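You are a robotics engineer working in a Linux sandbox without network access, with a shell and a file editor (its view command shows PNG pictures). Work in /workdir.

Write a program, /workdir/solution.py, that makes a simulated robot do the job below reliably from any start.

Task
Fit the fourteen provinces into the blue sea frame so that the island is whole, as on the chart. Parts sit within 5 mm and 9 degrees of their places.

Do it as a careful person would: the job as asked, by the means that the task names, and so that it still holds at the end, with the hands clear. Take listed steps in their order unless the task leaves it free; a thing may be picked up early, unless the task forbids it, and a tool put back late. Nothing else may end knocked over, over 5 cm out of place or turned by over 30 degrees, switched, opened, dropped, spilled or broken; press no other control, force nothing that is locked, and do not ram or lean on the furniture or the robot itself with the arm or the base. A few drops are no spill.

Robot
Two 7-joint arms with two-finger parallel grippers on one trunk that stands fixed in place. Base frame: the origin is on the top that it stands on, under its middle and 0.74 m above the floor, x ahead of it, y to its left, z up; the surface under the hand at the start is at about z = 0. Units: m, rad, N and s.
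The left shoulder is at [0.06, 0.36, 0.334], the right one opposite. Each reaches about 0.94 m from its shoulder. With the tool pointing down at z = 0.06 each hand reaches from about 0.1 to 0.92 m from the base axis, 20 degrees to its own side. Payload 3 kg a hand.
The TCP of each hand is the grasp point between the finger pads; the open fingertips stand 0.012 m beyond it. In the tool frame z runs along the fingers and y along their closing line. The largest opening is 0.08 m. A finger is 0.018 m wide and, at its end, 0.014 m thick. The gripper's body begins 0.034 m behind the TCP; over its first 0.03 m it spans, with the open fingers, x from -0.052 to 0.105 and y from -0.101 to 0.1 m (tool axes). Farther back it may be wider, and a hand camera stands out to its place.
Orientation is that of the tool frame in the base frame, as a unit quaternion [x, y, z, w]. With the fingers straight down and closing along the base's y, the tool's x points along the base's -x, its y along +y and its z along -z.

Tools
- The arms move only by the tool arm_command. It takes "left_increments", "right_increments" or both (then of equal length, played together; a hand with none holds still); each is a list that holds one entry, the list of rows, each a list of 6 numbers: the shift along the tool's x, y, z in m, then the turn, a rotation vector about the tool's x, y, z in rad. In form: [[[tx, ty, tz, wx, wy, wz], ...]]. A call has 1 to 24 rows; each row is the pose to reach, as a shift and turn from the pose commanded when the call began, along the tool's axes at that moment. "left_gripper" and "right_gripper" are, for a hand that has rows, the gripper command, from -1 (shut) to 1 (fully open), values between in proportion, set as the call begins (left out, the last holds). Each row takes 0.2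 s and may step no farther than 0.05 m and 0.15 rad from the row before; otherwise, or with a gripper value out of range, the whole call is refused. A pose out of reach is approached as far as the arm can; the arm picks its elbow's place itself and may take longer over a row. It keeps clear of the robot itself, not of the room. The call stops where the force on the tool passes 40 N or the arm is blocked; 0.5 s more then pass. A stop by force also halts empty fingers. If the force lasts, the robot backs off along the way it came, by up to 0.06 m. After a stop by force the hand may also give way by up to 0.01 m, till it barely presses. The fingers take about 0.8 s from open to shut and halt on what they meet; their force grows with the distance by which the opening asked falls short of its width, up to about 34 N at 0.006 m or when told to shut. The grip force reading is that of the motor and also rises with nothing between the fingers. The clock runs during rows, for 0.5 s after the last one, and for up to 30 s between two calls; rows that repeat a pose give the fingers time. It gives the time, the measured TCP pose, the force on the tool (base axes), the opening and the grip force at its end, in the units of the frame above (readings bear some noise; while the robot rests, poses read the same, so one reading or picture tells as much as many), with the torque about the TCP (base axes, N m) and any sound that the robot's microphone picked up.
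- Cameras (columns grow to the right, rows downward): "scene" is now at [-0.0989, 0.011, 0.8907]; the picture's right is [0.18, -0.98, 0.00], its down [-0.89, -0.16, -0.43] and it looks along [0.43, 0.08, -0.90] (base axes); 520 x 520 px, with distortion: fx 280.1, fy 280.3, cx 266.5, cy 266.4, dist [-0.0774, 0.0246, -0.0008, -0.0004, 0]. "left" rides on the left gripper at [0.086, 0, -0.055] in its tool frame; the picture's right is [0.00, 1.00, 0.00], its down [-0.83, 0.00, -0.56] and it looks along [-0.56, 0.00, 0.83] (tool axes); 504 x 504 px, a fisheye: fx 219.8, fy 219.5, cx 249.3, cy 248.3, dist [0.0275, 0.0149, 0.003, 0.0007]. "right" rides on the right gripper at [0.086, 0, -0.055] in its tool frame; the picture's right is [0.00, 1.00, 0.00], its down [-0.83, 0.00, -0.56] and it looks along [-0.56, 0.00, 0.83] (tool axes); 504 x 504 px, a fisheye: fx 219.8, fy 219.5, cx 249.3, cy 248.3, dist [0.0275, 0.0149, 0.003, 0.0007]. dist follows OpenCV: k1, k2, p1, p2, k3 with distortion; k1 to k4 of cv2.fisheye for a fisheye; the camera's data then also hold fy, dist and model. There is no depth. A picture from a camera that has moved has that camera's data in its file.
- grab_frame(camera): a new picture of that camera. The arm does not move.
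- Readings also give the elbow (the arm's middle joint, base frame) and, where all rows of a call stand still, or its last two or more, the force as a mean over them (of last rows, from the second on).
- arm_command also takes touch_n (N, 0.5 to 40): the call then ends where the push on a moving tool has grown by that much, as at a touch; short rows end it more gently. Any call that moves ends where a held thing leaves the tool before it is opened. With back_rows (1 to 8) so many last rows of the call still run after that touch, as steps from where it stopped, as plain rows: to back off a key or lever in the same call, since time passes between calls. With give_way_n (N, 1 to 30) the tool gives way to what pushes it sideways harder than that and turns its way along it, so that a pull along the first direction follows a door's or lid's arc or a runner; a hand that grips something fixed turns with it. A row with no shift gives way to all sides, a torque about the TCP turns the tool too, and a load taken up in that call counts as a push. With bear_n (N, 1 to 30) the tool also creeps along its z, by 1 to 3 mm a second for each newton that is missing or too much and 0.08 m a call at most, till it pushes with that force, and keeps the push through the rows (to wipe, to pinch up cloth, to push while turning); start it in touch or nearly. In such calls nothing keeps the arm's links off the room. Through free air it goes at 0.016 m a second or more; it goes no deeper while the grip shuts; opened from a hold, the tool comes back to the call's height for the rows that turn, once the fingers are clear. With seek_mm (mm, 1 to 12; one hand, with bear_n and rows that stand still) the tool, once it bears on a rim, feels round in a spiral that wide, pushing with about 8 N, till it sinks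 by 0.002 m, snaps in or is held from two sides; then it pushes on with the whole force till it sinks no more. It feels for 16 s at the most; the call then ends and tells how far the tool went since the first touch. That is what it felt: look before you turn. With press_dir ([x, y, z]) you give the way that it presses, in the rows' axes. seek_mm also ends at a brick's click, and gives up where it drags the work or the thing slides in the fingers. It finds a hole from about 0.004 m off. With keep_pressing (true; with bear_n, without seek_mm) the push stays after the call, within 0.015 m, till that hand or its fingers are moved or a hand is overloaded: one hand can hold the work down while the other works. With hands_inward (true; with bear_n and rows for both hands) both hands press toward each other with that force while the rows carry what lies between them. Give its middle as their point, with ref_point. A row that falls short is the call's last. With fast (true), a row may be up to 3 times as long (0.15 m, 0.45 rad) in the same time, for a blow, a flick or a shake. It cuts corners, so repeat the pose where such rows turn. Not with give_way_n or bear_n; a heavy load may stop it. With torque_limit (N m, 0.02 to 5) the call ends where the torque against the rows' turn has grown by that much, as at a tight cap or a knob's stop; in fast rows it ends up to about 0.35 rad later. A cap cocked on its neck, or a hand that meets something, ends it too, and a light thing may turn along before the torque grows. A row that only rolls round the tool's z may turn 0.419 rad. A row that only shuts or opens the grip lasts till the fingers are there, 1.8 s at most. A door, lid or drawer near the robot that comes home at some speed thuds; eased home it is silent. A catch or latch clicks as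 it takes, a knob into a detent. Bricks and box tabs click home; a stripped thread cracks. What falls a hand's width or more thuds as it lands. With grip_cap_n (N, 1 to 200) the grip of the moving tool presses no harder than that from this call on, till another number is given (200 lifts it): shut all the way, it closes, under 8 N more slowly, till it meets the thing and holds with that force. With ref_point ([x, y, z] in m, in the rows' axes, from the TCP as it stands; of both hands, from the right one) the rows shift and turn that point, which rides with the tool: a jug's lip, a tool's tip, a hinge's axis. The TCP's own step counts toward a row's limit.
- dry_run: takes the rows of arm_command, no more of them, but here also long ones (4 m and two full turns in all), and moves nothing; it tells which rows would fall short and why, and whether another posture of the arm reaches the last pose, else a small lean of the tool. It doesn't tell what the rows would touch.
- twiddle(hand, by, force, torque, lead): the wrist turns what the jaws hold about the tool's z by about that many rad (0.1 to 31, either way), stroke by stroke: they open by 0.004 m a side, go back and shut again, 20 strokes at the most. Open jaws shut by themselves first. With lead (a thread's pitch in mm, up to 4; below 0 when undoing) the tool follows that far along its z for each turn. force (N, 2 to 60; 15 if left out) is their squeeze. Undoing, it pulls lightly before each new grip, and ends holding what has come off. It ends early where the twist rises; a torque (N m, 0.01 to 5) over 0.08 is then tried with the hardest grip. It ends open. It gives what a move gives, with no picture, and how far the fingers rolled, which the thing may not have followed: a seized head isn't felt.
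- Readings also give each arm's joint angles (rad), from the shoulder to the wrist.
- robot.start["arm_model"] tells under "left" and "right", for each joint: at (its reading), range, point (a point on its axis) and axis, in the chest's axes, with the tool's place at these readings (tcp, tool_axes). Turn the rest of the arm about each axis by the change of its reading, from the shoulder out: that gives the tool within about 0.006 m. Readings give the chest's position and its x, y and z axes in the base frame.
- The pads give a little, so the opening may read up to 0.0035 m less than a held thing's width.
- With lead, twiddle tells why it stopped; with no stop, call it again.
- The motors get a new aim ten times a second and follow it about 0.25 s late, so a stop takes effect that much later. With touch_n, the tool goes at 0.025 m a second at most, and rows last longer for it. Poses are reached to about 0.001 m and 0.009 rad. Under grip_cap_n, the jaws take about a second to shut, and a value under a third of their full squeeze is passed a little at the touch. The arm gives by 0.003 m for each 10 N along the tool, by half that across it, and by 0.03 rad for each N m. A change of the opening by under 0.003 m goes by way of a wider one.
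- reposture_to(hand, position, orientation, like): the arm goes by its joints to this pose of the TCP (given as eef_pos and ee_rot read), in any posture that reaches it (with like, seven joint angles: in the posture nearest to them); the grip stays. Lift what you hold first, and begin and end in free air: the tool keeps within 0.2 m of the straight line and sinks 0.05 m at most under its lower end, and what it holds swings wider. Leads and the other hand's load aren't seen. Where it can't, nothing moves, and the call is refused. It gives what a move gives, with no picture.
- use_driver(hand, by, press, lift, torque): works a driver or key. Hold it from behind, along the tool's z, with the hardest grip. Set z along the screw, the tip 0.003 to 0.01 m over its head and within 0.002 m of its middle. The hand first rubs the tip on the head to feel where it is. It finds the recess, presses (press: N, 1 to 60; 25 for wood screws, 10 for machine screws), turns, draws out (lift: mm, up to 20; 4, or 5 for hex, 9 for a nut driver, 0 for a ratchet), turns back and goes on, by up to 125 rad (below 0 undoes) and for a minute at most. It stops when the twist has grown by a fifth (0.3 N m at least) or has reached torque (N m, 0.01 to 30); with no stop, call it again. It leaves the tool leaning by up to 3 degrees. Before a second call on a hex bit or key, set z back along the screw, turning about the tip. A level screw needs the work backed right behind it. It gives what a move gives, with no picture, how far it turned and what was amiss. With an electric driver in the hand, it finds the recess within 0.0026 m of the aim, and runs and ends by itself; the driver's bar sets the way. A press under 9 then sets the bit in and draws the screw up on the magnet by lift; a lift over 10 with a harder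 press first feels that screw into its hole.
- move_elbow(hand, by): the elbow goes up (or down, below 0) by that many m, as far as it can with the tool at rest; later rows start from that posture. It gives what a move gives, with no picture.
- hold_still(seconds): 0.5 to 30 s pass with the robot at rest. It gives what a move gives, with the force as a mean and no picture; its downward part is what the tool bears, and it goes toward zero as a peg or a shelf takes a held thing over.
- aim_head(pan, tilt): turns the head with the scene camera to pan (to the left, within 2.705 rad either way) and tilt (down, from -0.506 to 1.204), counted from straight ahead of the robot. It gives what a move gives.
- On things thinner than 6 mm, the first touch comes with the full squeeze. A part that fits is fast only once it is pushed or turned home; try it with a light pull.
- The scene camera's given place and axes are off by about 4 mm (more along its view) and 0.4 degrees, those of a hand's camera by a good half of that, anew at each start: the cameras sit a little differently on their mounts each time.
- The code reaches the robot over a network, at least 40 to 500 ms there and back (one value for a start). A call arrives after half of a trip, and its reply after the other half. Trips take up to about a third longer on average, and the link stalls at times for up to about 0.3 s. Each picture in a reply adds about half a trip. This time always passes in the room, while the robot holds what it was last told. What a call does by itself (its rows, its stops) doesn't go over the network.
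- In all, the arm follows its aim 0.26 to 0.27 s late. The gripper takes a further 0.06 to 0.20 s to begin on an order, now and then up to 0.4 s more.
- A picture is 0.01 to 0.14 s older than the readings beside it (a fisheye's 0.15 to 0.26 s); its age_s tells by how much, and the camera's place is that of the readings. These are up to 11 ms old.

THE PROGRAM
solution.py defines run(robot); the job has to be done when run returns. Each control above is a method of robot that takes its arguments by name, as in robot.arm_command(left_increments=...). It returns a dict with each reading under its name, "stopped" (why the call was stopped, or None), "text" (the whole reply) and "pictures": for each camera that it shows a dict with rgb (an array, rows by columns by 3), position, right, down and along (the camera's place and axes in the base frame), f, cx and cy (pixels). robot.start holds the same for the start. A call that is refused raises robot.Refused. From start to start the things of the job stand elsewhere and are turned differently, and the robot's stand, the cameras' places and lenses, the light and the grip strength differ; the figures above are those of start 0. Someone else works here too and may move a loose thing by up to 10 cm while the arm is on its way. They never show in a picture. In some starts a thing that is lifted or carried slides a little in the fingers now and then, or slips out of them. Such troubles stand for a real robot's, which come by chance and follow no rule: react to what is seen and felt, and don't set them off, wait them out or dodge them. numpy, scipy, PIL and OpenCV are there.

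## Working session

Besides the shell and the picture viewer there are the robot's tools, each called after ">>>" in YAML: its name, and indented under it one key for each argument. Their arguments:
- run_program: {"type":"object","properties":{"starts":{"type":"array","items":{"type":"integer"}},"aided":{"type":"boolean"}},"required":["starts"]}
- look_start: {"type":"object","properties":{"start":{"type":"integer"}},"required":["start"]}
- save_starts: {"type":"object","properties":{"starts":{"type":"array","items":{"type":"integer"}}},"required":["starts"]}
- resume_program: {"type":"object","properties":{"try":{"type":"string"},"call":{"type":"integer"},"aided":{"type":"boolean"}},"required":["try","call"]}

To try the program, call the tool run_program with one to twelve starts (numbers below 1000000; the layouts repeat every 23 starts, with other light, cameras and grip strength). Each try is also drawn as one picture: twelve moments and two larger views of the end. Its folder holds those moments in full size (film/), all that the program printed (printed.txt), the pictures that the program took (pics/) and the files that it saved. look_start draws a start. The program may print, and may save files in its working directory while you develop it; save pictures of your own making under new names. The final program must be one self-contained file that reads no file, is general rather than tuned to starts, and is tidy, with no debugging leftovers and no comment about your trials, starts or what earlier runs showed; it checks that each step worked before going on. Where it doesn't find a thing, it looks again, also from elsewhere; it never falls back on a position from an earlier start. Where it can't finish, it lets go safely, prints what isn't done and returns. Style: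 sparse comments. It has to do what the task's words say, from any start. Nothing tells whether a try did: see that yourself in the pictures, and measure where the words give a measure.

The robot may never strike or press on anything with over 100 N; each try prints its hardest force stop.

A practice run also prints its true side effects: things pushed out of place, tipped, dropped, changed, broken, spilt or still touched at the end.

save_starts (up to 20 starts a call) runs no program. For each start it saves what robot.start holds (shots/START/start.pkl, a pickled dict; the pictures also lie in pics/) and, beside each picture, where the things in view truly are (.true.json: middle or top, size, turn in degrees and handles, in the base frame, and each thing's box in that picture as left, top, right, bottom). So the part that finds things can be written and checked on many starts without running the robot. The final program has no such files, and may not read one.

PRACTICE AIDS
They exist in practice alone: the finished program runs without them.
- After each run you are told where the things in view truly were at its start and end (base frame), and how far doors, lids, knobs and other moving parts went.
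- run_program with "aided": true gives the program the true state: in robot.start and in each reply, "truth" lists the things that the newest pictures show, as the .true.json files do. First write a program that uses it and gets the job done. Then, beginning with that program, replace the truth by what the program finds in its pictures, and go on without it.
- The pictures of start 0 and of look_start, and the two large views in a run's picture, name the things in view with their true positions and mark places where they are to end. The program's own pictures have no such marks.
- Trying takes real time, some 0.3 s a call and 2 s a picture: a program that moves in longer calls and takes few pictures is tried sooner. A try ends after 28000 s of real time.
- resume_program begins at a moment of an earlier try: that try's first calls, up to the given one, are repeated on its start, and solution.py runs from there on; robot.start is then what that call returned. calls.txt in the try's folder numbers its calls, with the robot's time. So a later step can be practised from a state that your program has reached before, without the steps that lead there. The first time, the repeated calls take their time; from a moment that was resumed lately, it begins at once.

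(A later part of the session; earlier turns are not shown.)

```bash
cd /workdir && cat src/e_vision.py; cut -c1-200 src/b_model.py | head -70
```

```text
def solve(residuals, spread, rounds=4):
    """Robust least squares on errors in pixels; each unknown is drawn toward zero within its spread."""
    spread = np.asarray(spread, float)
    x, free = np.zeros(len(spread)), np.flatnonzero(spread)
    for _ in range(rounds):
        r = residuals(x)
        J = np.array([(residuals(x + 1e-6 * e) - r) / 1e-6 for e in np.eye(len(x))[free]])
        w, pull = 1 / (0.3 ** 2 + r ** 2), 1 / spread[free] ** 2
        x[free] -= np.linalg.solve(J * w @ J.T + np.diag(pull), J @ (w * r) + pull * x[free])
    return x


def corners(tenths):
    return np.reshape(tenths, (-1, 2)) / 1e4


def grid(half, step):
    count = int(round(half / step))
    return np.arange(-count, count + 1) * step


def mask_of(polygons, xs, ys):
    image = np.zeros((len(ys), len(xs)), np.uint8)
    cv2.fillPoly(image, [np.round(16 * (p - [xs[0], ys[0]]) / (xs[1] - xs[0])).astype(np.int32) for p in polygons],
                 1, shift=4)
    return image


class Shape:
    """A flat painted face; the paint lies to the left of its outlines."""

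    def __init__(self, colour, outlines, step, band):
        self.colour, self.outlines, self.step = COLOURS.index(colour), outlines, step
        points, tangents = [], []
        for outline in outlines:
            for a, b in zip(outline, np.roll(outline, -1, 0)):
                count = max(1, int(np.linalg.norm(b - a) / step) - 1)
                points += [(a + b) / 2 + unit(b - a) * step * (k - (count - 1) / 2) for k in range(count)]
                tangents += [unit(b - a)] * count
        self.points, self.tangents = (np.c_[v, np.zeros(len(v))] for v in (points, tangents))
        self.half = np.ceil((np.abs(np.vstack(outlines)).max(0) + band) / step) * step
        fine = mask_of(outlines, *(grid(h, step / 4) for h in self.half))
        inside, outside = (cv2.distanceTransform(m, cv2.DIST_L2, 5)[::4, ::4] * step / 4 for m in (fine, 1 - fine))
        inside, outside = ((d > 0) & (d < band) for d in (inside, outside))
        self.template = np.float32(inside / inside.sum() - outside / outside.sum()) / 2


class Piece(Shape):
    """Its pose is that of the foot of its knob, on the painted face."""

    def __init__(self, name, knob, outline):
        super().__init__(name.split()[-1], [corners(outline) - corners(knob)], 0.0012, 0.0045)
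        self.name, self.home = name, level(*corners(knob)[0], 0, 0)
        self.pose, self.trust, self.seated = None, 0, False


SEA = [FRAME_HALF * [[-1, -1], [1, -1], [1, 1], [-1, 1]], corners(COAST)]
FRAME = Shape('sea', SEA, 0.004, 0.012)
CHART = Shape('sea', [outline * CHART_SCALE for outline in SEA], 0.006, 0.018)
CHART_FACE = rigid(spin([1, 0, 0], CHART_LEAN), [0, 0, 0]) @ level(0, CHART_MIDDLE, 0, 0)


class View:
    """A picture of a hand's camera."""

    def __init__(self, picture, gap, tool):
        self.given = rigid(np.array([picture['right'], picture['down'], picture['along']]).T, picture['position'])
        self.focal, self.centre = np.array([picture['f'], picture['fy']]), np.array([picture['cx'], picture['cy']])
        self.bend, self.tool = np.r_[np.array(picture['dist'])[::-1], 1], tool
        self.correct(np.zeros(9))
        rgb = np.float32(picture['rgb'])
        # The pictures' colour is less sharp than their brightness; edges are true only where both are alike.
        grey = cv2.cvtColor(rgb, cv2.COLOR_RGB2GRAY)
        self.rgb = rgb + (cv2.GaussianBlur(grey, (0, 0), 1.0) - grey)[..., None]
        self.clear = self.unhidden(gap)
        tint = np.log(np.maximum(self.rgb, 0) + 4)
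        tint = tint[..., ::2] - tint[..., 1:2]
        wood = np.array([0.3, -0.48])
        for width in (0.25, 0.15, 0.1):
            like = self.clear & (np.linalg.norm(tint - wood, axis=-1) < width)
            if like.any():
                wood = np.median(tint[like], 0)
        self.wood = unit(np.exp([wood[0], 0, wood[1]]))
        self.labels = cdist((tint - wood).reshape(-1, 2), list(TINTS.values())).argmin(1).reshape(grey.shape)

    def correct(self, errors):
        """Allows for the errors of the mount (six), of the focal length and of the picture's centre."""
        self.errors, self.pose = errors, self.given @ nudge(errors[:6])
        self.eye = self.pose[:3, 3]
        return self

    def project(self, points):
        x, y, z = np.moveaxis((points - self.eye) @ self.pose[:3, :3], -1, 0)
        r = np.hypot(x, y) + 1e-9
        angle = np.minimum(np.arctan2(r, z), 1.6)
        scale = angle * np.polyval(self.bend, angle ** 2) / r * (1 + self.errors[6])
        return np.stack([x * scale, y * scale], -1) * self.focal + self.centre + self.errors[7:]

    def unhidden(self, gap):
        """Where neither the lens's rim nor the hand is in the way."""
        height, width = self.rgb.shape[:2]
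        y, x = np.mgrid[:height, :width] - self.centre[::-1, None, None]
        clear = np.uint8((np.hypot(x, y) < 0.485 * width) & (y < 142 - 0.0007 * x ** 2))
        for side in (1, -1):
            for half, inner, outer, ends in ((0.0105, -0.001, 0.0155, (0.013, -0.011)),
                                             (0.013, 0.004, 0.031, (-0.009, -0.04))):
                box = [(a, side * (gap / 2 + b), c) for a in (-half, half) for b in (inner, outer) for c in ends]
                cv2.fillConvexPoly(clear, cv2.convexHull(np.int32(self.project(apply(self.tool, np.array(box))))), 0)
        return cv2.erode(clear, np.ones((5, 5), np.uint8)) > 0

    def sample(self, image, px):
        return cv2.remap(np.float32(image), np.float32(px), None, cv2.INTER_LINEAR)

    def match(self, shape, planes, span):
        """The best fit of a shape's colour among poses, each shifted by up to span in its plane, and its score."""
        paint = np.float32(np.where(self.labels == shape.colour, 1, -1) * self.clear)
        xs, ys = (grid(h + s, shape.step) for h, s in zip(shape.half, np.broadcast_to(span, 2)))
        flat = np.stack(np.meshgrid(xs, ys, [0.0]), -1)[:, :, 0]
        found, best = None, -1
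        for T in planes:
            scores = cv2.matchTemplate(self.sample(paint, self.project(apply(T, flat))), shape.template, cv2.TM_CCORR)
            _, score, _, (i, j) = cv2.minMaxLoc(scores)
            if score > best:
                found, best = T @ level(xs[i] + shape.half[0], ys[j] + shape.half[1], 0, 0), score
        return found, best

    def edges(self, shape, T, reach):
        """Where the paint ends near the outline: its points, their pixels and normals, and how many are in sight."""
        px = self.project(apply(T, shape.points))
        along = unit(self.project(apply(T, shape.points + 1e-4 * shape.tangents)) - px)
        out = along[:, ::-1] * [-1, 1]
        seen = self.sample(self.clear, px[None])[0] > 0.99
        if isinstance(shape, Piece):
            ray = apply(inv(T), self.eye) - shape.points
            for height in np.linspace(0, KNOB, 5):
                seen &= np.linalg.norm((shape.points + ray * height / ray[:, 2:])[:, :2], axis=1) > KNOB_RADIUS + 0.002
        steps = grid(reach + 4, 0.5)
        line = px[:, None] + out[:, None] * steps[:, None]
        tinge = sum(self.sample(self.rgb, line + k * along[:, None]) for k in (-1, 0, 1)) / 3
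        tinge -= (tinge @ self.wood)[..., None] * self.wood
        red, blue = list(TINTS.values())[shape.colour]
        paint = self.wood * np.exp([red, 0, blue])
        amount = tinge @ unit(paint - (paint @ self.wood) * self.wood)
        # A river runs along the edge of a red province, and counts as its paint.
        if COLOURS[shape.colour] == 'red':
            amount = np.linalg.norm(tinge, axis=-1)
        at = np.argmax((amount[:, :-6] - amount[:, 6:])[:, 5:-5], 1) + 8
        near = np.arange(len(px))[:, None], at[:, None] + np.arange(-7, 8)
        high, low = amount[near][:, :3].mean(1), amount[near][:, -3:].mean(1)
        shift = 0.5 * ((amount[near][:, 3:-3] - low[:, None]) / np.maximum(high - low, 1e-6)[:, None] - 0.5).sum(1)
        bare = np.linalg.norm(tinge[near][:, -3:].mean(1), axis=1) < 0.55 * high
        good = seen & bare & (high - low > 6) & (np.abs(shift) < 0.8)
        return shape.points[good], (px + out * (steps[at] + shift)[:, None])[good], out[good], seen.sum()

    def misfit(self, T, edges):
        return dot(self.project(apply(T, edges[0])) - edges[1], edges[2])

    def spots(self, colour, height):
        """The middles of the patches of a colour that have about a piece's size, if they lie at that height."""
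        xs = grid(min(1.5 * (self.eye[2] - height) + 0.1, 0.5), 0.003)
        flat = np.stack(np.meshgrid(xs + self.eye[0], xs + self.eye[1], [height]), -1)[:, :, 0]
        paint = self.sample((self.labels == colour) & self.clear, self.project(flat)) > 0.5
        _, _, stats, middles = cv2.connectedComponentsWithStats(cv2.dilate(np.uint8(paint), np.ones((2, 2), np.uint8)))
        return [flat[0, 0] + 0.003 * np.r_[m - 0.5, 0] for m, s in zip(middles, stats) if 100 < s[4] < 800]


FLAT = np.array([0.01, 0.01, 0, 0, 0, 0.2])


def fit(views, shape, T, spread=FLAT, reaches=(5, 3, 2)):
    """Refines a pose on the outline; also gives the share of the outline in sight that agrees with it."""
    x = np.zeros(6)
    for reach in reaches:
        found = [view.edges(shape, T @ nudge(x), reach) for view in views]

        def misfits(y):
            return np.concatenate([view.misfit(T @ nudge(y), edges) for view, edges in zip(views, found)])
        x = solve(misfits, spread, 5)
    return T @ nudge(x), np.sum(np.abs(misfits(x)) < 0.6) / max(sum(edges[3] for edges in found), 40)


def turned(T, half, step):
    return [T @ level(0, 0, 0, angle) for angle in grid(half, step)]


def find_frame(view):
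    T, score = view.match(FRAME, turned(level(*view.eye[:2], RIM, 0), np.pi, 0.15), 0.35)
    T, score = view.match(FRAME, turned(T, 0.12, 0.03), 0.02)
    return fit([view], FRAME, T)[0] if score > 0.6 else None


def find_chart(view):
    planes = [level(x, view.eye[1], 0, -np.pi / 2) @ CHART_FACE for x in np.arange(0.35, 0.75, 0.02)]
    T, score = view.match(CHART, planes, (0.4, 0))
    for scale in (1, 0.4):
        planes = [foot @ level(0, y, 0, 0) @ CHART_FACE for foot in turned(T @ inv(CHART_FACE), 0.12 * scale, 0.03 * scale)
                  for y in grid(0.012 * scale, 0.004 * scale)]
        T, score = view.match(CHART, planes, (0.018, 0))
    return T @ inv(CHART_FACE), score


def recognise(view, kinds, spot):
    """Which of some pieces lies at a spot: the piece, its pose and the trust in both, 0 if it is none of them."""
    results = []
    for piece in kinds:
        T, score = view.match(piece, turned(level(*spot, 0), np.pi, 0.12), 0.012)
        results.append((score, piece, T))
    score, piece, T = max(results, key=lambda result: result[0])
    T, share = fit([view], piece, T)
    return piece, T, score * share if share > 0.65 and score > 0.42 else 0


def calibrate(views, T):
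    """The errors of a camera, and the frame's pose, from several views of the frame."""
    x = np.zeros(15 + 6 * len(views))
    spread = [0.003] * 3 + [0.008] * 3 + [0.003, 0.5, 0.5, *FLAT] + ([3e-5] * 3 + [2e-4] * 3) * len(views)

    def corrected(y):
        return [view.correct(y[:9] + np.r_[own, 0, 0, 0]) for view, own in zip(views, y[15:].reshape(-1, 6))]
    for reach in (8, 4, 2):
        found = [view.edges(FRAME, T @ nudge(x[9:15]), reach) for view in corrected(x)]
        x = solve(lambda y: np.concatenate([view.misfit(T @ nudge(y[9:15]), edges)
                                            for view, edges in zip(corrected(y), found)]), spread, 5)
    return x[:9], T @ nudge(x[9:15])

# The puzzle as the chart draws it, in tenths of a mm from the middle of the frame: the coast, and for each
# province its name, knob and outline.
COAST = (-1224, -2, -1175, 151, -1083, 260, -957, 333, -828, 383, -738, 429, -695, 492, -678, 602, -656, 709, -583,
    811, -455, 860, -300, 853, -132, 815, 44, 785, 218, 788, 542, 856, 709, 856, 836, 807, 920, 718, 1016, 524, 1075,
    442, 1146, 361, 1211, 262, 1245, 146, 1251, -4, 1244, -188, 1249, -403, 1231, -518, 1159, -615, 1021, -669, 842,
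    -672, 520, -623, 417, -639, 222, -783, 51, -845, -142, -861, -285, -830, -409, -777, -517, -739, -641, -723, -790,
    -718, -969, -697, -1110, -641, -1203, -546, -1244, -425, -1250, -296, -1244, -163)
PROVINCES = [
    ('south-west pink', (-921, -438), (-1229, -192, -1235, -298, -1228, -420, -1190, -538, -1102, -628, -964, -682,
     -793, -702, -686, -705, -617, -624, -633, -513, -672, -424, -666, -274, -716, -186, -821, -231, -970, -171,
     -1132, -233)),
    ('western orange', (-917, 58), (-1228, -178, -1133, -218, -970, -157, -823, -216, -720, -174, -709, -71, -600, 23,
     -706, 175, -677, 334, -752, 401, -958, 314, -1072, 247, -1161, 143, -1209, -8)),
    ('north-west yellow', (-442, 594), (-735, 403, -667, 342, -571, 337, -494, 413, -355, 385, -205, 420, -242, 520,
     -200, 645, -191, 811, -295, 837, -452, 845, -574, 798, -643, 701, -683, 481)),
    ('inland red', (-371, 180), (-689, 190, -647, 105, -581, 29, -475, -28, -383, -27, -313, -6, -225, -72, -138, 11,
     -89, 92, -78, 190, -123, 261, -159, 380, -198, 407, -357, 371, -490, 399, -567, 321, -664, 328)),
    ('southern orange', (-314, -614), (-671, -705, -499, -725, -271, -817, -137, -846, -15, -834, -99, -706, -67,
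     -623, -93, -501, -144, -343, -241, -388, -325, -459, -492, -437, -621, -516, -602, -628)),
    ('southern red', (149, -553), (-127, -349, -80, -498, -52, -622, -83, -705, 2, -831, 44, -830, 210, -770, 429,
     -611, 427, -527, 384, -396, 285, -341, 222, -314, 137, -314, 4, -380)),
    ('south-east teal', (1024, -352), (839, -90, 805, -221, 859, -373, 798, -507, 832, -614, 830, -655, 1016, -653,
     1149, -601, 1217, -508, 1232, -399, 1227, -191, 1232, -42, 1067, -52, 984, -125)),
    ('eastern green', (936, 175), (994, 515, 881, 433, 754, 404, 704, 347, 640, 244, 658, 143, 677, -2, 755, -66, 839,
     -74, 980, -109, 1059, -38, 1235, -27, 1229, 143, 1194, 258, 1134, 348)),
    ('western purple', (-438, -233), (-696, -78, -706, -177, -652, -273, -658, -420, -624, -502, -496, -423, -329,
     -446, -248, -377, -146, -330, -124, -224, -159, -162, -232, -85, -317, -20, -396, -42, -486, -41, -588, 16)),
    ('inland teal', (85, -98), (-63, 191, -72, 97, -125, 3, -209, -83, -147, -155, -110, -222, -132, -332, 2, -365,
     132, -300, 220, -298, 285, -320, 364, -225, 407, -126, 299, -10, 207, 59, 119, 117, 57, 248)),
    ('eastern purple', (604, -330), (498, -26, 422, -126, 375, -232, 297, -331, 397, -388, 440, -522, 446, -618, 519,
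     -606, 813, -646, 817, -613, 783, -507, 844, -373, 790, -221, 825, -87, 750, -80, 667, -12)),
    ('inland yellow', (396, 204), (69, 255, 128, 130, 306, 3, 414, -115, 492, -13, 663, 1, 628, 251, 686, 343, 585,
     351, 471, 478, 369, 479, 173, 362, 165, 320)),
    ('northern green', (42, 544), (-176, 804, -186, 640, -226, 520, -190, 422, -145, 388, -109, 271, -66, 202, 148,
     320, 165, 380, 263, 428, 349, 489, 278, 638, 317, 791, 220, 770, 42, 768)),
    ('north-east pink', (633, 618), (295, 640, 365, 493, 478, 492, 589, 365, 691, 355, 748, 417, 874, 447, 992, 534,
     906, 709, 826, 795, 702, 841, 585, 840, 335, 797))]
FRAME_HALF = np.array([0.1395, 0.0995])
PLATE, TRAY, RIM, KNOB, KNOB_RADIUS, PIECE_RADIUS = 0.008, 0.01, 0.018, 0.019, 0.007, 0.041
CHART_HALF_WIDTH, CHART_DEPTH, CHART_HEIGHT, CHART_LEAN = 0.21, 0.195, 0.27, np.radians(60)
CHART_SCALE, CHART_MIDDLE = 1.307, 0.144
# Logarithms of red and of blue over green, less those of the bare wood.
TINTS = {'wood': (0, 0), 'grey': (-0.24, 0.33), 'sea': (-0.64, 0.5), 'yellow': (-0.07, -0.39),
         'green': (-0.47, -0.15), 'pink': (0.11, 0.4), 'orange': (0.19, -0.29), 'purple': (0.04, 0.68),
         'red': (0.47, 0.15), 'teal': (-0.73, 0.24)}
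COLOURS = list(TINTS)
```

```bash
cd /workdir && ls runs/010_start0 && cat runs/010_start0/printed.txt | cut -c1-260
```

```text
calls.txt
film
film.png
log.pkl
pics
printed.txt
solution.py
    4 chart [0.544 0.087] -90.0 0.8179914355278015
    4 frame [0.34  0.086] -90.10233317694116
    4   seen north-west yellow [0.23  0.279] -178 0.53
    4   seen northern green [0.522 0.512] -78 0.68
    4   seen north-east pink [ 0.543 -0.215] 102 0.54
    4   seen southern orange [0.494 0.198] 91 0.70
    4   seen eastern purple [ 0.439 -0.274] -49 0.45
    4   seen western purple [0.494 0.108] 157 0.73
    4   seen inland red [0.446 0.283] -69 0.59
    4   seen inland teal [0.57  0.385] -131 0.59
    7   seen north-east pink [ 0.541 -0.211] 102 0.80
    7   seen eastern purple [ 0.437 -0.27 ] -47 0.70
   16 survey (0.36, 0.25) [0.26  0.25  0.399]
   16   seen inland yellow [ 0.154 -0.124] -112 0.56
   16   seen north-west yellow [0.227 0.279] -177 0.80
   16   seen south-west pink [0.236 0.423] -117 0.78
   16   seen western orange [0.117 0.044] -130 0.67
   16   seen southern red [0.113 0.217] 35 0.74
   16   seen inland red [0.444 0.283] -69 0.60
   16   seen south-east teal [ 0.288 -0.111] 176 0.56
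   22 survey (0.36, 0.52) [0.273 0.472 0.399]
   28 survey (0.36, 0) [0.272 0.048 0.399]
   28   seen eastern green [ 0.233 -0.268] -82 0.73
   28 south-west pink left 4.82 lean 0.64 [ 0.514  0.087 -0.736  2.905 -0.076  0.865 -0.11 ] [ 0.605  0.145 -0.182  2.722  0.763  0.903  0.268]
   44   frame share 0.47 moved [0.26 -2.48 0.00 | 0.00 0.00 -0.02]
   44 calibrated left 4 [   1.317    1.388   -2.26     5.749    3.541    1.581   -0.065 -168.834 -147.922] [0.337 0.09 ] -89.90124825141692
   51   locate 0.62 1.00 [-4.51 -3.26 0.00 | 0.00 0.00 0.32]
   53   locate 0.63 1.00 [0.14 -0.08 0.00 | 0.00 0.00 0.05]
   56 BLOCKED the fingers met something
   57 south-west pink left 3.53 lean 0.64 [ 0.566  0.094 -0.804  2.904 -0.075  0.863 -0.125] [ 0.57   0.137 -0.154  2.734  0.758  0.897  0.267]
   61   locate 0.65 1.00 [-0.04 0.01 0.00 | 0.00 0.00 0.07]
   66   grip [2.00 -0.49 -1.75 | -0.10 -0.19 0.07] 0.0122
   68   load 0.80 gap 0.0122 [0.81 0.25 0.00 | -0.00 0.00 0.15] [0.76 0.22 0.12 | 1.20 -0.33 0.29]
   71   frame share 0.99 moved [-0.17 -0.04 0.00 | 0.00 0.00 -0.02]
   71   load 0.52 gap 0.0122 [0.06 -0.28 0.00 | -0.00 -0.00 -0.13] [-0.01 -0.31 -0.05 | 0.44 -0.92 -0.09]
   73   frame share 1.00 moved [0.00 0.11 0.00 | 0.00 0.00 0.01]
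   73   load 0.62 gap 0.0122 [0.25 0.10 0.00 | -0.00 -0.00 0.03] [0.24 0.11 0.01 | -0.06 -0.19 -0.01]
   73   above [0.17 -0.52 11.10 | -0.09 -0.18 -0.05]
   74   above [0.47 -0.52 9.70 | -0.09 -0.18 -0.05]
   75   above [0.47 -0.52 9.70 | -0.09 -0.18 -0.05]
   76   above [0.47 -0.52 9.70 | -0.09 -0.18 -0.05]
   77   above [0.47 -0.52 9.70 | -0.09 -0.18 -0.05]
   78   down [-0.13 -0.12 1.00 | -0.09 -0.18 -0.05] stopped in row 5 (left hand): the force on the tool changed by as much as was asked; the commanded pose now lies on the row's line, as far along as the tool got [0.5, -0.6, 0.3]
   82   placed 0.47 0.64 [0.00 0.00 0.00 | 0.00 0.00 0.00] [0.09 0.32 0.00 | 0.00 0.00 0.01]
   82 western orange left 3.23 lean 0.30 [0.202 0.204 1.047 2.831 0.1   0.417 0.718] [-0.489  0.157  0.948  2.777  0.148  0.503  0.593]
   89   locate 0.82 0.97 [0.61 -3.73 0.00 | 0.00 0.00 0.99]
   93   grip [-0.24 -0.89 1.63 | -0.14 -0.09 -0.21] 0.0125
   96   load 0.96 gap 0.0125 [0.81 0.69 0.00 | 0.00 0.00 0.06] [0.78 0.70 -0.29 | -0.65 -0.17 0.05]
   99   frame share 0.94 moved [0.17 -0.04 0.00 | 0.00 0.00 0.02]
   99   load 0.72 gap 0.0125 [0.60 -0.81 0.00 | -0.00 0.00 2.62] [0.65 -0.43 -1.04 | -0.35 -1.27 2.07]
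  101   frame share 0.97 moved [-0.24 -0.11 0.00 | 0.00 0.00 -0.00]
  101   load 0.73 gap 0.0125 [-0.26 -0.33 0.00 | 0.00 -0.00 -0.20] [-0.13 0.47 -1.45 | 1.05 -0.79 -0.74]
  101   above [0.25 -0.07 11.50 | -0.11 -0.25 0.11]
  102   above [0.15 0.23 9.60 | -0.11 -0.25 0.11]
  103   above [0.15 0.13 9.70 | -0.11 -0.25 0.11]
  104   above [0.15 0.13 9.60 | -0.11 -0.25 0.11]
  105   above [0.15 0.13 9.60 | -0.11 -0.25 0.11]
  106   down [0.45 0.23 2.30 | -0.11 -0.25 0.11] stopped in row 4 (left hand): the force on the tool changed by as much as was asked; the commanded pose now lies on the row's line, as far along as the tool got [-0.7, -0.2, 0.2]
  117   seek [6.00 -8.45 1.70 | 0.01 0.67 1.49] clock: 117.3
left_eef_pos: [0.335, 0.1756, 0.0347]
left_ee_rot: [-0.124, 0.981, -0.011, -0.147]
left_wrist_force: [-2.1, 1.7, 8.9]
left_mean force: [0.53, -0.06, 5.85]
left_torque: [-0.01, 0.01, 0.02]
left_finger_gap: 0.0125
left_grasp_force: 34.1
left_joint angles: [-0.333, 0.339, 0.742, 2.759, -0.
  121   placed 0.58 0.64 [6.18 -5.82 0.00 | 0.00 0.00 1.72] [6.49 -7.76 0.00 | 0.00 0.00 1.84]
  121 north-west yellow right 3.23 lean -0.25 [ 0.948  0.743  0.355  1.791  0.02   0.613 -1.48 ] [ 1.018  0.639 -0.045  1.808  0.012  0.944 -3.22 ]
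  149   frame share 0.44 moved [-1.10 -4.99 0.00 | 0.00 0.00 1.02]
  149 calibrated right 4 [  -0.255    0.491    1.034    2.832   -2.55    -0.567    0.744 -127.435 -327.73 ] [0.332 0.09 ] -88.48823569981595
  154   locate 0.75 0.97 [1.99 -4.29 0.00 | 0.00 0.00 0.01]
  159   grip [-0.42 0.27 0.26 | 0.25 -0.03 -0.03] 0.0124
  162   load 0.89 gap 0.0124 [0.85 0.87 0.00 | -0.00 -0.00 -0.84] [0.54 1.03 0.13 | 0.37 0.23 -0.70]
  167   frame share 0.93 moved [0.21 -0.40 0.00 | 0.00 0.00 0.00]
  167   load 0.75 gap 0.0124 [-0.00 -0.93 0.00 | 0.00 0.00 0.22] [-0.62 -0.73 0.18 | 1.25 0.51 0.93]
  169   frame share 0.88 moved [0.12 0.01 0.00 | 0.00 0.00 0.02]
  169   load 0.71 gap 0.0124 [-0.05 0.10 0.00 | 0.00 0.00 -0.29] [-0.46 0.36 0.16 | 0.48 0.36 -0.19]
  169   above [-0.59 0.12 10.80 | 0.04 -0.03 -0.32]
  170   above [-0.56 0.42 9.60 | 0.05 -0.11 0.10]
  171   above [-0.72 0.13 9.70 | 0.08 0.05 0.25]
  172   above [-0.56 0.42 9.60 | 0.05 -0.11 0.10]
  173   above [-0.41 0.33 9.60 | 0.10 0.05 0.10]
  174   down [-0.46 0.42 8.70 | 0.05 -0.11 0.10] stopped in row 2 (right hand): the force on the tool changed by as much as was asked; the commanded pose now lies on the row's line, as far along as the tool got [-0.1, 0.7, -0.6]
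  191   seek [4.41 -2.84 4.21 | -1.77 1.89 2.06] clock: 191.0
left_eef_pos: [0.0611, 0.7912, 0.404]
left_ee_rot: [-0.707, 0.707, 0.001, -0.001]
left_wrist_force: [-0.4, 0.3, 0.6]
left_mean force: [0.04, -0.03, 0.02]
left_torque: [0.04, 0.0, -0.01]
left_finger_gap: 0.0236
left_grasp_force: 0.1
left_joint angles: [-1.548, -0.4, -0.017, 2.3, -0.01, 1
  192   down [5.46 -2.43 4.41 | -1.64 1.75 1.41] stopped in row 2 (right hand): the force on the tool changed by as much as was asked; the commanded pose now lies on the row's line, as far along as the tool got
  196   placed 0.53 0.36 [6.51 -5.44 0.00 | 0.00 0.00 5.16] [7.12 -5.80 0.00 | 0.00 0.00 10.85]
  196 inland red right 1.07 lean 0.00 [ 1.032  0.979 -0.     1.258  0.     0.905 -2.731] [ 1.036  0.484 -0.     2.153  0.     0.505 -2.395]
  200   locate 0.72 0.93 [-4.03 0.78 0.00 | 0.00 0.00 0.98]
  204   grip [0.09 0.32 1.80 | -0.40 -0.25 -0.15] 0.0122
  207   load 0.83 gap 0.0122 [0.56 -0.00 0.00 | -0.00 0.00 -0.18] [0.53 0.36 0.33 | 0.27 -0.26 0.09]
  210   frame share 0.96 moved [-0.40 0.23 0.00 | 0.00 0.00 -0.01]
  210   load 0.67 gap 0.0122 [-0.56 0.20 -0.00 | -0.00 0.00 -0.30] [-0.34 0.03 -0.60 | 0.78 0.87 -0.69]
  213   frame share 0.96 moved [0.05 0.07 0.00 | 0.00 0.00 0.02]
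  213   load 0.75 gap 0.0122 [0.46 -0.18 0.00 | -0.00 0.00 1.39] [0.63 -0.34 -0.76 | 1.51 0.44 1.33]
  213   above [-1.15 0.89 15.20 | 0.35 0.70 1.13]
  214   above [-1.90 1.03 14.90 | 0.44 0.94 0.21]
  215   above [-2.19 1.34 14.90 | 0.44 0.94 0.21]
  216   above [-2.19 1.54 14.80 | 0.44 0.94 0.21]
  216   above [-2.29 1.54 14.80 | 0.44 0.94 0.21]
  217   down [-1.98 0.69 15.70 | 0.22 0.80 0.21] stopped in row 2 (right hand): the force on the tool changed by as much as was asked; the commanded pose now lies on the row's line, as far along as the tool got [1.2, 0.7, 3.6]
  224 STOP right stopped in row 1 (right hand): it sank and bears again, or is held from two sides; the commanded pose is now the measured one
  224   seek [-0.45 3.95 8.70 | -0.70 -0.22 0.21] clock: 223.7
left_eef_pos: [0.0611, 0.7912, 0.404]
left_ee_rot: [-0.707, 0.707, 0.001, -0.001]
left_wrist_force: [0.9, 0.6, -0.2]
left_mean force: [0.01, 0.05, -0.07]
left_torque: [0.02, -0.07, 0.01]
left_finger_gap: 0.0236
left_grasp_force: 0.1
left_joint angles: [-1.546, -0.4, -0.017, 2.3, -0.01, 
  225   down [-0.75 4.06 8.70 | -0.70 -0.22 0.21] stopped in row 2 (right hand): the force on the tool changed by as much as was asked; the commanded pose now lies on the row's line, as far along as the tool got
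  228   placed 0.46 0.22 [-0.91 -4.86 0.00 | 0.00 0.00 3.44] [-1.45 -5.60 0.00 | 0.00 0.00 1.91]
  228 southern orange right 2.00 lean 0.00 [ 0.91   0.838 -0.     1.523  0.     0.78   0.629] [ 1.158  0.4   -0.     2.308  0.     0.434 -2.272]
  236   locate 0.80 0.98 [3.57 1.62 0.00 | 0.00 0.00 -0.54]
  239   grip [1.04 0.43 -0.90 | 0.10 0.13 0.34] 0.0122
  242   load 0.78 gap 0.0122 [0.03 -0.65 -0.00 | -0.00 0.00 0.45] [-0.20 -0.22 0.51 | -0.17 0.45 0.17]
  248   frame share 0.89 moved [-0.27 0.19 0.00 | 0.00 0.00 -0.03]
  248   load 0.58 gap 0.0122 [0.31 -0.31 0.00 | 0.00 0.00 -0.23] [0.38 0.72 0.92 | 0.48 -0.89 0.80]
  250   frame share 0.87 moved [-0.00 -0.18 0.00 | 0.00 0.00 -0.00]
  250   load 0.81 gap 0.0122 [0.37 0.18 -0.00 | -0.00 0.00 0.01] [0.25 0.75 0.42 | 0.61 0.03 0.32]
  250   above [0.16 0.13 11.00 | -0.13 0.10 -0.06]
  251   above [0.06 -0.07 9.50 | -0.13 0.10 -0.06]
  252   above [0.06 -0.07 9.50 | -0.13 0.10 -0.06]
  253   above [0.06 -0.07 9.50 | -0.13 0.10 -0.06]
  254   above [0.06 -0.07 9.50 | -0.13 0.10 -0.06]
  255   down [-0.54 0.05 8.10 | -0.13 0.10 -0.06] stopped in row 2 (right hand): the force on the tool changed by as much as was asked; the commanded pose now lies on the row's line, as far along as the tool got [0.4, 0.0, -0.4]
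  268 STOP right stopped in row 1 (right hand): it sank and bears again, or is held from two sides; the commanded pose is now the measured one
  268   seek [3.85 1.33 2.20 | -0.16 0.44 1.31] clock: 268.3
left_eef_pos: [0.0611, 0.7912, 0.404]
left_ee_rot: [-0.707, 0.707, 0.001, -0.001]
left_wrist_force: [0.7, -0.3, -0.9]
left_mean force: [0.11, -0.05, 0.08]
left_torque: [0.01, -0.02, 0.0]
left_finger_gap: 0.0236
left_grasp_force: 0.0
left_joint angles: [-1.546, -0.4, -0.017, 2.3, -0.01, 
  269   down [3.74 0.94 1.30 | -0.16 0.44 1.31] stopped in row 3 (right hand): the force on the tool changed by as much as was asked; the commanded pose now lies on the row's line, as far along as the tool got
  273   placed 0.59 0.60 [3.48 1.52 0.00 | 0.00 0.00 5.16] [3.68 1.33 0.00 | 0.00 0.00 3.89]
  273 southern red left 5.11 lean 0.64 [ 1.276  0.006 -0.058  2.998 -0.006  0.837 -0.002] [ 1.312  0.111 -0.306  2.787 -2.113  0.517 -0.306]
  294 OTHER left [ 1.276  0.006 -0.058  2.998 -0.006  0.837 -0.002] [ 1.049  0.003  0.173  3.    -0.007  0.838  0.002] [0.003 0.003]
  295   locate 0.78 0.98 [0.11 4.59 0.00 | 0.00 0.00 0.64]
  299   grip [1.20 1.21 1.24 | -0.01 0.07 0.02] 0.0121
  302   load 0.82 gap 0.0121 [1.20 -0.12 0.00 | 0.00 -0.00 -0.61] [1.38 -0.25 -0.67 | 1.51 0.39 -0.15]
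  305 OTHER left [ 1.172  0.015 -0.059  2.932 -1.043  0.782 -0.262] [ 0.942  0.017  0.169  2.932 -1.051  0.785 -0.255] [0.02 0.02]
  309   frame share 0.97 moved [-0.37 0.04 0.00 | 0.00 0.00 -0.07]
  309   load 0.71 gap 0.0121 [-0.02 0.29 0.00 | 0.00 -0.00 0.77] [0.07 0.27 -0.44 | -0.88 -0.98 0.86]
  311   frame share 0.97 moved [0.10 -0.23 0.00 | 0.00 0.00 0.01]
  311   load 0.64 gap 0.0121 [0.36 0.17 0.00 | -0.00 0.00 -0.35] [0.41 0.13 -0.76 | -0.82 1.31 -0.30]
  311   above [0.33 0.58 11.00 | -0.13 0.05 -0.42]
  313   above [0.42 0.51 9.80 | -0.01 0.09 0.09]
  313   above [0.42 0.51 9.80 | -0.01 0.09 0.09]
  314   above [0.42 0.51 9.80 | -0.01 0.09 0.09]
  315   above [0.42 0.51 9.80 | -0.01 0.09 0.09]
  316   down [-0.37 0.83 8.70 | -0.01 0.09 0.09] stopped in row 2 (left hand): the force on the tool changed by as much as was asked; the commanded pose now lies on the row's line, as far along as the tool got [0.0, -0.4, 0.1]
  320 STOP left stopped in row 1 (left hand): it sank and bears again, or is held from two sides; the commanded pose is now the measured one
  320   seek [1.88 8.06 4.92 | 0.27 3.04 -2.02] clock: 320.3
left_eef_pos: [0.2858, 0.0712, 0.0402]
left_ee_rot: [0.931, -0.135, 0.339, 0.021]
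left_wrist_force: [0.4, 0.2, 1.0]
left_mean force: [-1.49, -0.42, 4.63]
left_torque: [0.04, -0.03, -0.01]
left_finger_gap: 0.0122
left_grasp_force: 33.9
left_joint angles: [1.237, 0.264, -0.223, 2.709, -2.
  321   down [1.85 7.87 5.03 | 0.29 3.15 -1.98] stopped in row 2 (left hand): the force on the tool changed by as much as was asked; the commanded pose now lies on the row's line, as far along as the tool got
  324   placed 0.40 0.64 [-0.54 5.98 0.00 | 0.00 0.00 5.16] [-0.60 6.32 0.00 | 0.00 0.00 6.48]
  324 south-east teal left 1.83 lean 0.00 [ 1.121  0.424 -0.     2.304  0.     0.413 -0.524] [ 1.001  0.252 -0.     2.577  0.     0.312  1.026]
  333   locate 0.79 1.00 [2.00 -2.88 0.00 | 0.00 0.00 0.31]
  337   grip [-1.01 0.14 -0.50 | 0.07 -0.41 -0.00] 0.0121
  339   load 1.00 gap 0.0121 [-0.38 1.05 0.00 | -0.00 -0.00 -0.13] [-0.38 1.02 -0.02 | -0.13 -0.05 -0.13]
  343   frame share 0.83 moved [-0.31 0.32 0.00 | 0.00 0.00 0.00]
  343   load 0.89 gap 0.0121 [0.30 -0.11 0.00 | 0.00 0.00 0.08] [0.19 0.17 -0.49 | -0.18 0.39 0.18]
  345   frame share 0.86 moved [0.02 -0.16 0.00 | 0.00 0.00 -0.02]
  345   load 0.89 gap 0.0121 [0.07 -0.29 0.00 | 0.00 -0.00 0.03] [0.02 -0.16 -0.19 | 0.02 0.20 0.06]
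  345   above [0.32 -0.16 11.30 | -0.06 0.18 -0.20]
  347   above [0.12 -0.06 9.60 | -0.06 0.18 -0.20]
  347   above [0.12 -0.06 9.70 | -0.06 0.18 -0.20]
  348   above [0.12 -0.06 9.70 | -0.06 0.18 -0.20]
  349   above [0.12 -0.06 9.70 | -0.06 0.18 -0.20]
  351   down [-0.26 0.85 0.80 | -0.06 0.18 -0.31] stopped in row 5 (left hand): the force on the tool changed by as much as was asked; the commanded pose now lies on the row's line, as far along as the tool got [-0.2, 0.8, 0.8]
  354   placed 0.83 0.91 [-1.20 1.20 0.00 | 0.00 0.00 -0.00] [-1.15 1.17 0.00 | 0.00 0.00 -0.08]
  354 eastern green left 1.72 lean 0.00 [ 1.302  0.69  -0.     1.802  0.     0.65  -0.917] [ 0.893  0.292 -0.     2.505  0.     0.345 -1.438]
  360   locate 0.88 0.98 [-3.37 0.67 0.00 | 0.00 0.00 0.07]
  364   grip [0.32 0.64 2.00 | 0.05 -0.36 0.11] 0.0123
  366   load 0.96 gap 0.0123 [0.86 0.68 0.00 | 0.00 0.00 -0.05] [0.84 0.74 0.09 | 0.12 -0.16 0.14]
  370   frame share 0.85 moved [0.15 -0.28 0.00 | 0.00 0.00 -0.05]
  370   load 0.66 gap 0.0123 [-0.23 -0.49 0.00 | 0.00 -0.00 0.53] [0.04 -0.41 -1.12 | 1.95 1.01 0.70]
  372   frame share 0.84 moved [0.25 0.10 0.00 | 0.00 0.00 0.01]
  372   load 0.78 gap 0.0123 [0.36 0.35 0.00 | 0.00 0.00 -0.33] [0.56 -0.04 -0.50 | -0.11 0.06 -0.49]
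  372   above [0.32 0.59 11.20 | 0.06 -0.12 -0.33]
  373   above [-0.47 0.44 10.10 | 0.21 -0.19 -0.32]
  374   above [-0.19 0.20 9.90 | 0.06 -0.12 -0.33]
  375   above [-0.20 0.22 10.00 | 0.16 -0.08 -0.32]
  376   above [-0.20 0.22 10.00 | 0.16 -0.08 -0.32]
  377   down [-0.20 0.12 1.10 | 0.16 -0.08 -0.32] stopped in row 4 (left hand): the force on the tool changed by as much as was asked; the commanded pose now lies on the row's line, as far along as the tool got [-0.8, 1.0, 0.6]
  380   placed 0.83 0.47 [0.00 0.00 0.00 | 0.00 0.00 -1.72] [-0.36 0.28 0.00 | 0.00 0.00 0.02]
  380 western purple right 1.88 lean 0.00 [ 0.823  0.661 -0.     1.856  0.     0.624  0.697] [ 1.106  0.455 -0.     2.205  0.     0.481 -1.013]
  384 OTHER left [ 0.088 -0.032 -0.078  2.274  0.049  0.825 -0.867] [ 0.3   -0.031 -0.29   2.272  0.04   0.829 -0.86 ] [0.078 0.078]
  400   locate -0.00 0.00 [-12.45 -13.00 0.00 | 0.00 0.00 -6.88]
  400   seen western purple [0.499 0.189] 155 0.68
  400 BLOCKED the western purple province is not where it was
  400 western purple right 1.77 lean 0.00 [ 0.896  0.827 -0.     1.543  0.     0.771  0.809] [ 1.106  0.455 -0.     2.205  0.     0.481 -1.013]
  403   locate 0.79 1.00 [-0.01 -0.06 0.00 | 0.00 0.00 -0.02]
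  407   grip [-0.13 -0.66 0.30 | -0.24 0.33 -0.06] 0.0126
  409   load 0.95 gap 0.0126 [-1.17 0.36 0.00 | -0.00 -0.00 0.72] [-0.86 0.74 0.36 | 0.96 -0.09 0.26]
  414   frame share 0.85 moved [0.29 -0.27 0.00 | 0.00 0.00 0.15]
  414   load 0.97 gap 0.0126 [1.24 -0.61 0.00 | 0.00 0.00 0.83] [1.19 -0.45 -0.39 | 1.07 -0.43 -0.06]
  416   frame share 0.89 moved [-0.59 0.10 0.00 | 0.00 0.00 -0.17]
  416   load 0.71 gap 0.0126 [-0.36 0.23 0.00 | -0.00 0.00 -0.98] [0.35 0.75 0.20 | 1.17 -1.67 -0.81]
  416   above [0.63 0.28 11.20 | 0.13 0.10 -0.96]
  417   above [0.02 -0.20 9.50 | 0.13 0.10 -0.19]
  418   above [0.02 -0.20 9.60 | 0.13 0.10 -0.19]
  419   above [0.13 -0.00 9.50 | 0.13 0.10 -0.19]
  420   above [0.13 -0.00 9.50 | 0.13 0.10 -0.19]
  421   down [-0.17 0.40 9.20 | 0.13 0.10 -0.19] stopped in row 2 (right hand): the force on the tool changed by as much as was asked; the commanded pose now lies on the row's line, as far along as the tool got [0.6, 0.1, -0.1]
  438   seek [-1.92 1.37 7.20 | -0.19 0.02 -0.09] clock: 437.8
left_eef_pos: [0.0602, 0.7912, 0.4043]
left_ee_rot: [-0.707, 0.708, 0.001, 0.001]
left_wrist_force: [-0.3, 1.1, 0.2]
left_mean force: [0.06, -0.08, -0.03]
left_torque: [0.01, -0.02, -0.02]
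left_finger_gap: 0.0234
left_grasp_force: 0.0
left_joint angles: [-1.545, -0.401, -0.023, 2.302, -
  439   down [-2.04 1.78 7.40 | -0.13 0.12 -0.09] stopped in row 2 (right hand): the force on the tool changed by as much as was asked; the commanded pose now lies on the row's line, as far along as the tool got
  442   placed 0.65 0.14 [-3.67 -2.29 0.00 | 0.00 0.00 -1.72] [-3.09 -2.10 0.00 | 0.00 0.00 -3.19]
  442 inland teal left 2.60 lean 0.00 [-0.05   0.403 -0.     2.346  0.     0.393 -0.759] [ 0.816  0.144 -0.     2.769  0.     0.228  0.839]
  448 OTHER right [ 0.104 -0.     0.166  2.085  0.134  0.7   -0.839] [ 0.349 -0.002 -0.079  2.087  0.131  0.696 -0.836] [0.084 0.085]
  461   locate 0.78 1.00 [-3.32 -3.61 0.00 | 0.00 0.00 0.28]
  466   grip [1.64 -0.53 1.30 | 0.15 0.07 0.02] 0.0122
  468   load 0.90 gap 0.0122 [0.58 0.69 0.00 | 0.00 -0.00 0.08] [0.61 0.53 0.28 | 0.21 -0.56 -0.18]
  474   frame share 0.87 moved [-1.48 1.61 0.00 | 0.00 0.00 -0.12]
  474   load 1.00 gap 0.0122 [0.62 -0.56 0.00 | 0.00 0.00 0.20] [0.55 -0.81 0.11 | -0.56 0.18 0.61]
  476   frame share 0.72 moved [-0.06 0.22 0.00 | 0.00 0.00 0.01]
  476   load 1.00 gap 0.0122 [-0.15 0.39 0.00 | -0.00 -0.00 0.04] [-0.19 0.17 0.03 | -0.63 -0.14 0.19]
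  476   above [-0.44 0.57 11.80 | 0.06 -0.20 0.11]
  478   above [-0.17 0.26 9.60 | 0.07 -0.08 0.11]
  478   above [-0.15 0.36 9.60 | 0.06 -0.20 0.23]
  479   above [-0.15 0.36 9.60 | 0.06 -0.20 0.23]
  480   above [-0.15 0.36 9.60 | 0.06 -0.20 0.23]
  481   down [0.06 0.66 8.70 | 0.06 -0.20 0.23] stopped in row 2 (left hand): the force on the tool changed by as much as was asked; the commanded pose now lies on the row's line, as far along as the tool got [-0.7, 0.5, 0.2]
  498   seek [0.39 -1.84 7.61 | 0.06 -0.31 1.26] clock: 497.9
left_eef_pos: [0.3196, 0.0833, 0.0388]
left_ee_rot: [-0.019, 1.0, -0.004, 0.0]
left_wrist_force: [1.2, -0.3, 5.3]
left_mean force: [0.56, -0.33, 5.85]
left_torque: [-0.13, -0.02, 0.02]
left_finger_gap: 0.0122
left_grasp_force: 34.4
left_joint angles: [0.845, 0.267, -0.012, 2.756, 0.073,
  499   down [0.11 -2.21 7.91 | 0.18 -0.31 0.57] stopped in row 2 (left hand): the force on the tool changed by as much as was asked; the commanded pose now lies on the row's line, as far along as the tool got
  502   placed 0.53 0.24 [2.61 3.45 0.00 | 0.00 0.00 -3.44] [2.83 3.55 0.00 | 0.00 0.00 -5.74]
  502 eastern purple left 2.10 lean 0.00 [ 1.032  0.924 -0.     1.362  0.     0.856  0.727] [ 0.938  0.19  -0.     2.688  0.     0.263 -0.088]
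  509   locate 0.79 0.99 [0.50 0.13 0.00 | 0.00 0.00 0.03]
  513   grip [0.91 -0.91 0.50 | 0.13 0.10 0.38] 0.0126
  515   load 1.00 gap 0.0125 [0.78 -0.72 0.00 | -0.00 -0.00 -0.11] [0.48 -0.90 0.26 | -0.47 0.29 -0.21]
  520   frame share 0.88 moved [-2.96 -0.73 0.00 | 0.00 0.00 -0.23]
  520   load 0.77 gap 0.0124 [0.60 0.55 0.00 | -0.00 0.00 -3.23] [0.20 0.10 1.19 | -0.47 -1.74 -3.85]
  523   frame share 0.90 moved [0.47 -0.01 0.00 | 0.00 0.00 0.00]
  523   load 0.54 gap 0.0122 [0.86 0.02 -0.00 | 0.00 0.00 -1.86] [-0.74 -0.18 -0.31 | -1.46 5.14 0.72]
  523   above [1.90 0.95 14.30 | 0.37 0.14 -1.79]
  524   above [1.88 1.39 14.10 | 0.22 0.10 -0.10]
  525   above [1.77 1.36 14.10 | 0.11 0.15 -0.10]
  525   above [1.68 1.39 14.10 | 0.22 0.10 -0.10]
  526   above [1.68 1.39 14.00 | 0.22 0.10 -0.10]
  527   down [1.94 1.13 14.40 | 0.43 0.25 -0.10] stopped in row 2 (left hand): the force on the tool changed by as much as was asked; the commanded pose now lies on the row's line, as far along as the tool got [0.5, -1.7, 3.9]
  544   seek [2.04 -0.39 14.41 | 0.32 0.05 4.77] clock: 544.0
left_eef_pos: [0.2986, 0.0337, 0.0464]
left_ee_rot: [0.418, 0.909, 0.001, 0.001]
left_wrist_force: [2.4, 0.4, 6.4]
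left_mean force: [0.21, -0.21, 5.93]
left_torque: [0.13, -0.14, -0.02]
left_finger_gap: 0.0121
left_grasp_force: 33.5
left_joint angles: [0.942, 0.274, -0.003, 2.684, -0.01
  545   down [2.35 -0.67 14.70 | 0.06 0.06 4.36] stopped in row 2 (left hand): the force on the tool changed by as much as was asked; the commanded pose now lies on the row's line, as far along as the tool got
  548   placed 0.42 0.17 [0.43 4.78 0.00 | 0.00 0.00 -5.16] [-0.47 3.71 0.00 | 0.00 0.00 -5.85]
  548 inland yellow left 2.21 lean 0.00 [ 0.427  0.6    0.854  2.339 -0.902  0.573 -0.213] [-0.189  0.371  0.853  2.591 -0.765  0.405 -0.463]
  554   locate 0.82 0.94 [-0.45 -3.14 0.00 | 0.00 0.00 0.25]
  558   grip [0.17 0.54 0.40 | 0.36 0.05 0.04] 0.0123
  561   load 0.70 gap 0.0123 [0.66 0.72 0.00 | 0.00 0.00 0.02] [-0.03 0.79 -0.14 | 1.08 2.06 -0.62]
  564   frame share 0.88 moved [-0.47 -0.35 0.00 | 0.00 0.00 0.04]
  564   load 0.62 gap 0.0123 [0.07 -0.36 0.00 | -0.00 0.00 0.08] [0.32 -0.23 -0.45 | 1.91 -0.11 0.49]
  566   frame share 0.90 moved [0.33 0.18 0.00 | 0.00 0.00 -0.03]
  566   load 0.65 gap 0.0123 [0.21 0.14 0.00 | -0.00 0.00 -0.21] [0.53 0.24 -0.81 | 1.70 0.62 0.15]
  566   above [0.16 0.14 11.20 | -0.03 0.15 -0.08]
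  568   above [0.34 0.36 10.10 | 0.06 0.22 -0.08]
  568   above [0.24 0.36 10.00 | 0.06 0.22 -0.08]
  569   above [0.14 0.36 10.00 | 0.06 0.22 -0.08]
  570   above [0.14 0.26 9.90 | 0.06 0.22 -0.08]
  571   down [-0.35 0.67 4.90 | 0.06 0.22 -0.24] stopped in row 4 (left hand): the force on the tool changed by as much as was asked; the commanded pose now lies on the row's line, as far along as the tool got [1.1, 0.4, 1.0]
  588   seek [-2.24 0.05 -0.60 | 0.15 -0.28 1.23] clock: 588.5
left_eef_pos: [0.3534, 0.0586, 0.0315]
left_ee_rot: [0.781, 0.625, -0.002, 0.0]
left_wrist_force: [-1.0, -0.2, 4.7]
left_mean force: [0.01, 0.52, 5.66]
left_torque: [0.0, 0.03, -0.02]
left_finger_gap: 0.0124
left_grasp_force: 34.7
left_joint angles: [0.003, 0.469, 0.618, 2.548, -0.925, 
  592   placed 0.73 0.68 [-2.40 0.00 0.00 | 0.00 0.00 -0.00] [-2.65 -0.14 0.00 | 0.00 0.00 0.28]
  592 northern green left 1.98 lean 0.00 [-0.317  0.358 -0.     2.43   0.     0.354 -0.377] [ 0.688  0.216 -0.     2.642  0.     0.284  0.444]
  600 STOP left stopped (left hand): the force on the tool passed its limit at 77 N (the readings are from after the stop); the commanded pose is now the measured one
  600 OTHER left [-0.386  0.144  0.273  1.93  -0.032  0.78  -0.665] [-0.227  0.021  0.475  1.955 -0.304  0.752 -0.66 ] [0.055 0.057]
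  600 BLOCKED the left arm did not arrive: stopped (left hand): the force on the tool passed its limit at 77 N (the readings are from after the stop); the commanded pose is now the measured one
  600 northern green left 2.00 lean 0.00 [-0.317  0.358 -0.     2.43   0.     0.354 -0.639] [ 0.688  0.216 -0.     2.642  0.     0.284  0.182]
  601 STOP left stopped (left hand): the force on the tool passed its limit at 40 N (the readings are from after the stop); the commanded pose is now the measured one
  601 OTHER left [-0.317  0.358 -0.     2.43   0.     0.354 -0.639] [-0.229  0.024  0.463  1.974 -0.302  0.738 -0.649] [0.047 0.057]
  601 BLOCKED the left arm did not arrive: stopped (left hand): the force on the tool passed its limit at 40 N (the readings are from after the stop); the commanded pose is now the measured one
  601 northern green left 1.99 lean 0.00 [-0.317  0.358 -0.     2.43   0.     0.354 -0.639] [ 0.688  0.216 -0.     2.642  0.     0.284  0.182]
  602 STOP left stopped (left hand): the force on the tool passed its limit at 43 N (the readings are from after the stop); the commanded pose is now the measured one
  602 OTHER left [-0.317  0.358 -0.     2.43   0.     0.354 -0.639] [-0.241  0.038  0.436  2.032 -0.325  0.667 -0.609] [0.047 0.058]
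  602 BLOCKED the left arm did not arrive: stopped (left hand): the force on the tool passed its limit at 43 N (the readings are from after the stop); the commanded pose is now the measured one
  602 north-east pink right 1.84 lean 0.00 [ 0.301  0.388 -0.     2.373  0.     0.38  -0.171] [ 0.864  0.386 -0.     2.333  0.     0.423 -2.558]
  620   locate 0.79 0.97 [-0.53 -0.35 0.00 | 0.00 0.00 0.24]
  624   grip [-0.63 0.31 0.30 | 0.33 0.08 -0.35] 0.0124
  627   load 0.90 gap 0.0124 [-0.21 -0.34 0.00 | 0.00 -0.00 0.29] [-0.21 -0.13 0.41 | -0.29 0.07 -0.24]
  634   frame share 0.90 moved [0.71 -1.06 0.00 | 0.00 0.00 -0.05]
  634   load 0.47 gap 0.0123 [0.96 -0.52 0.00 | -0.00 -0.00 -0.27] [0.86 0.13 0.55 | 0.70 -0.65 0.26]
  636   frame share 0.74 moved [-0.13 -0.05 0.00 | 0.00 0.00 0.00]
  636   load 0.51 gap 0.0123 [-0.13 0.23 0.00 | 0.00 0.00 -0.28] [-0.13 0.49 0.67 | -0.97 0.03 -0.54]
  636   above [0.09 0.07 11.30 | 0.09 -0.10 -0.28]
  637   above [0.10 0.27 9.80 | 0.09 -0.10 -0.28]
  638   above [0.10 0.27 9.90 | 0.09 -0.10 -0.28]
  639   above [0.10 0.37 10.00 | 0.09 -0.10 -0.28]
  640   above [0.10 0.27 9.90 | 0.09 -0.10 -0.28]
  641   down [0.18 -0.74 1.00 | 0.09 -0.10 -0.28] stopped in row 4 (right hand): the force on the tool changed by as much as was asked; the commanded pose now lies on the row's line, as far along as the tool got [0.6, 0.4, 0.1]
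  644   placed 0.81 0.54 [-0.00 -1.20 0.00 | 0.00 0.00 0.00] [-0.03 -1.47 0.00 | 0.00 0.00 -0.39]
  648 OTHER right [ 0.211 -0.03   0.068  2.318  0.097  0.526 -1.561] [ 0.532 -0.031 -0.255  2.318  0.091  0.525 -1.56 ] [0.079 0.08 ]
```

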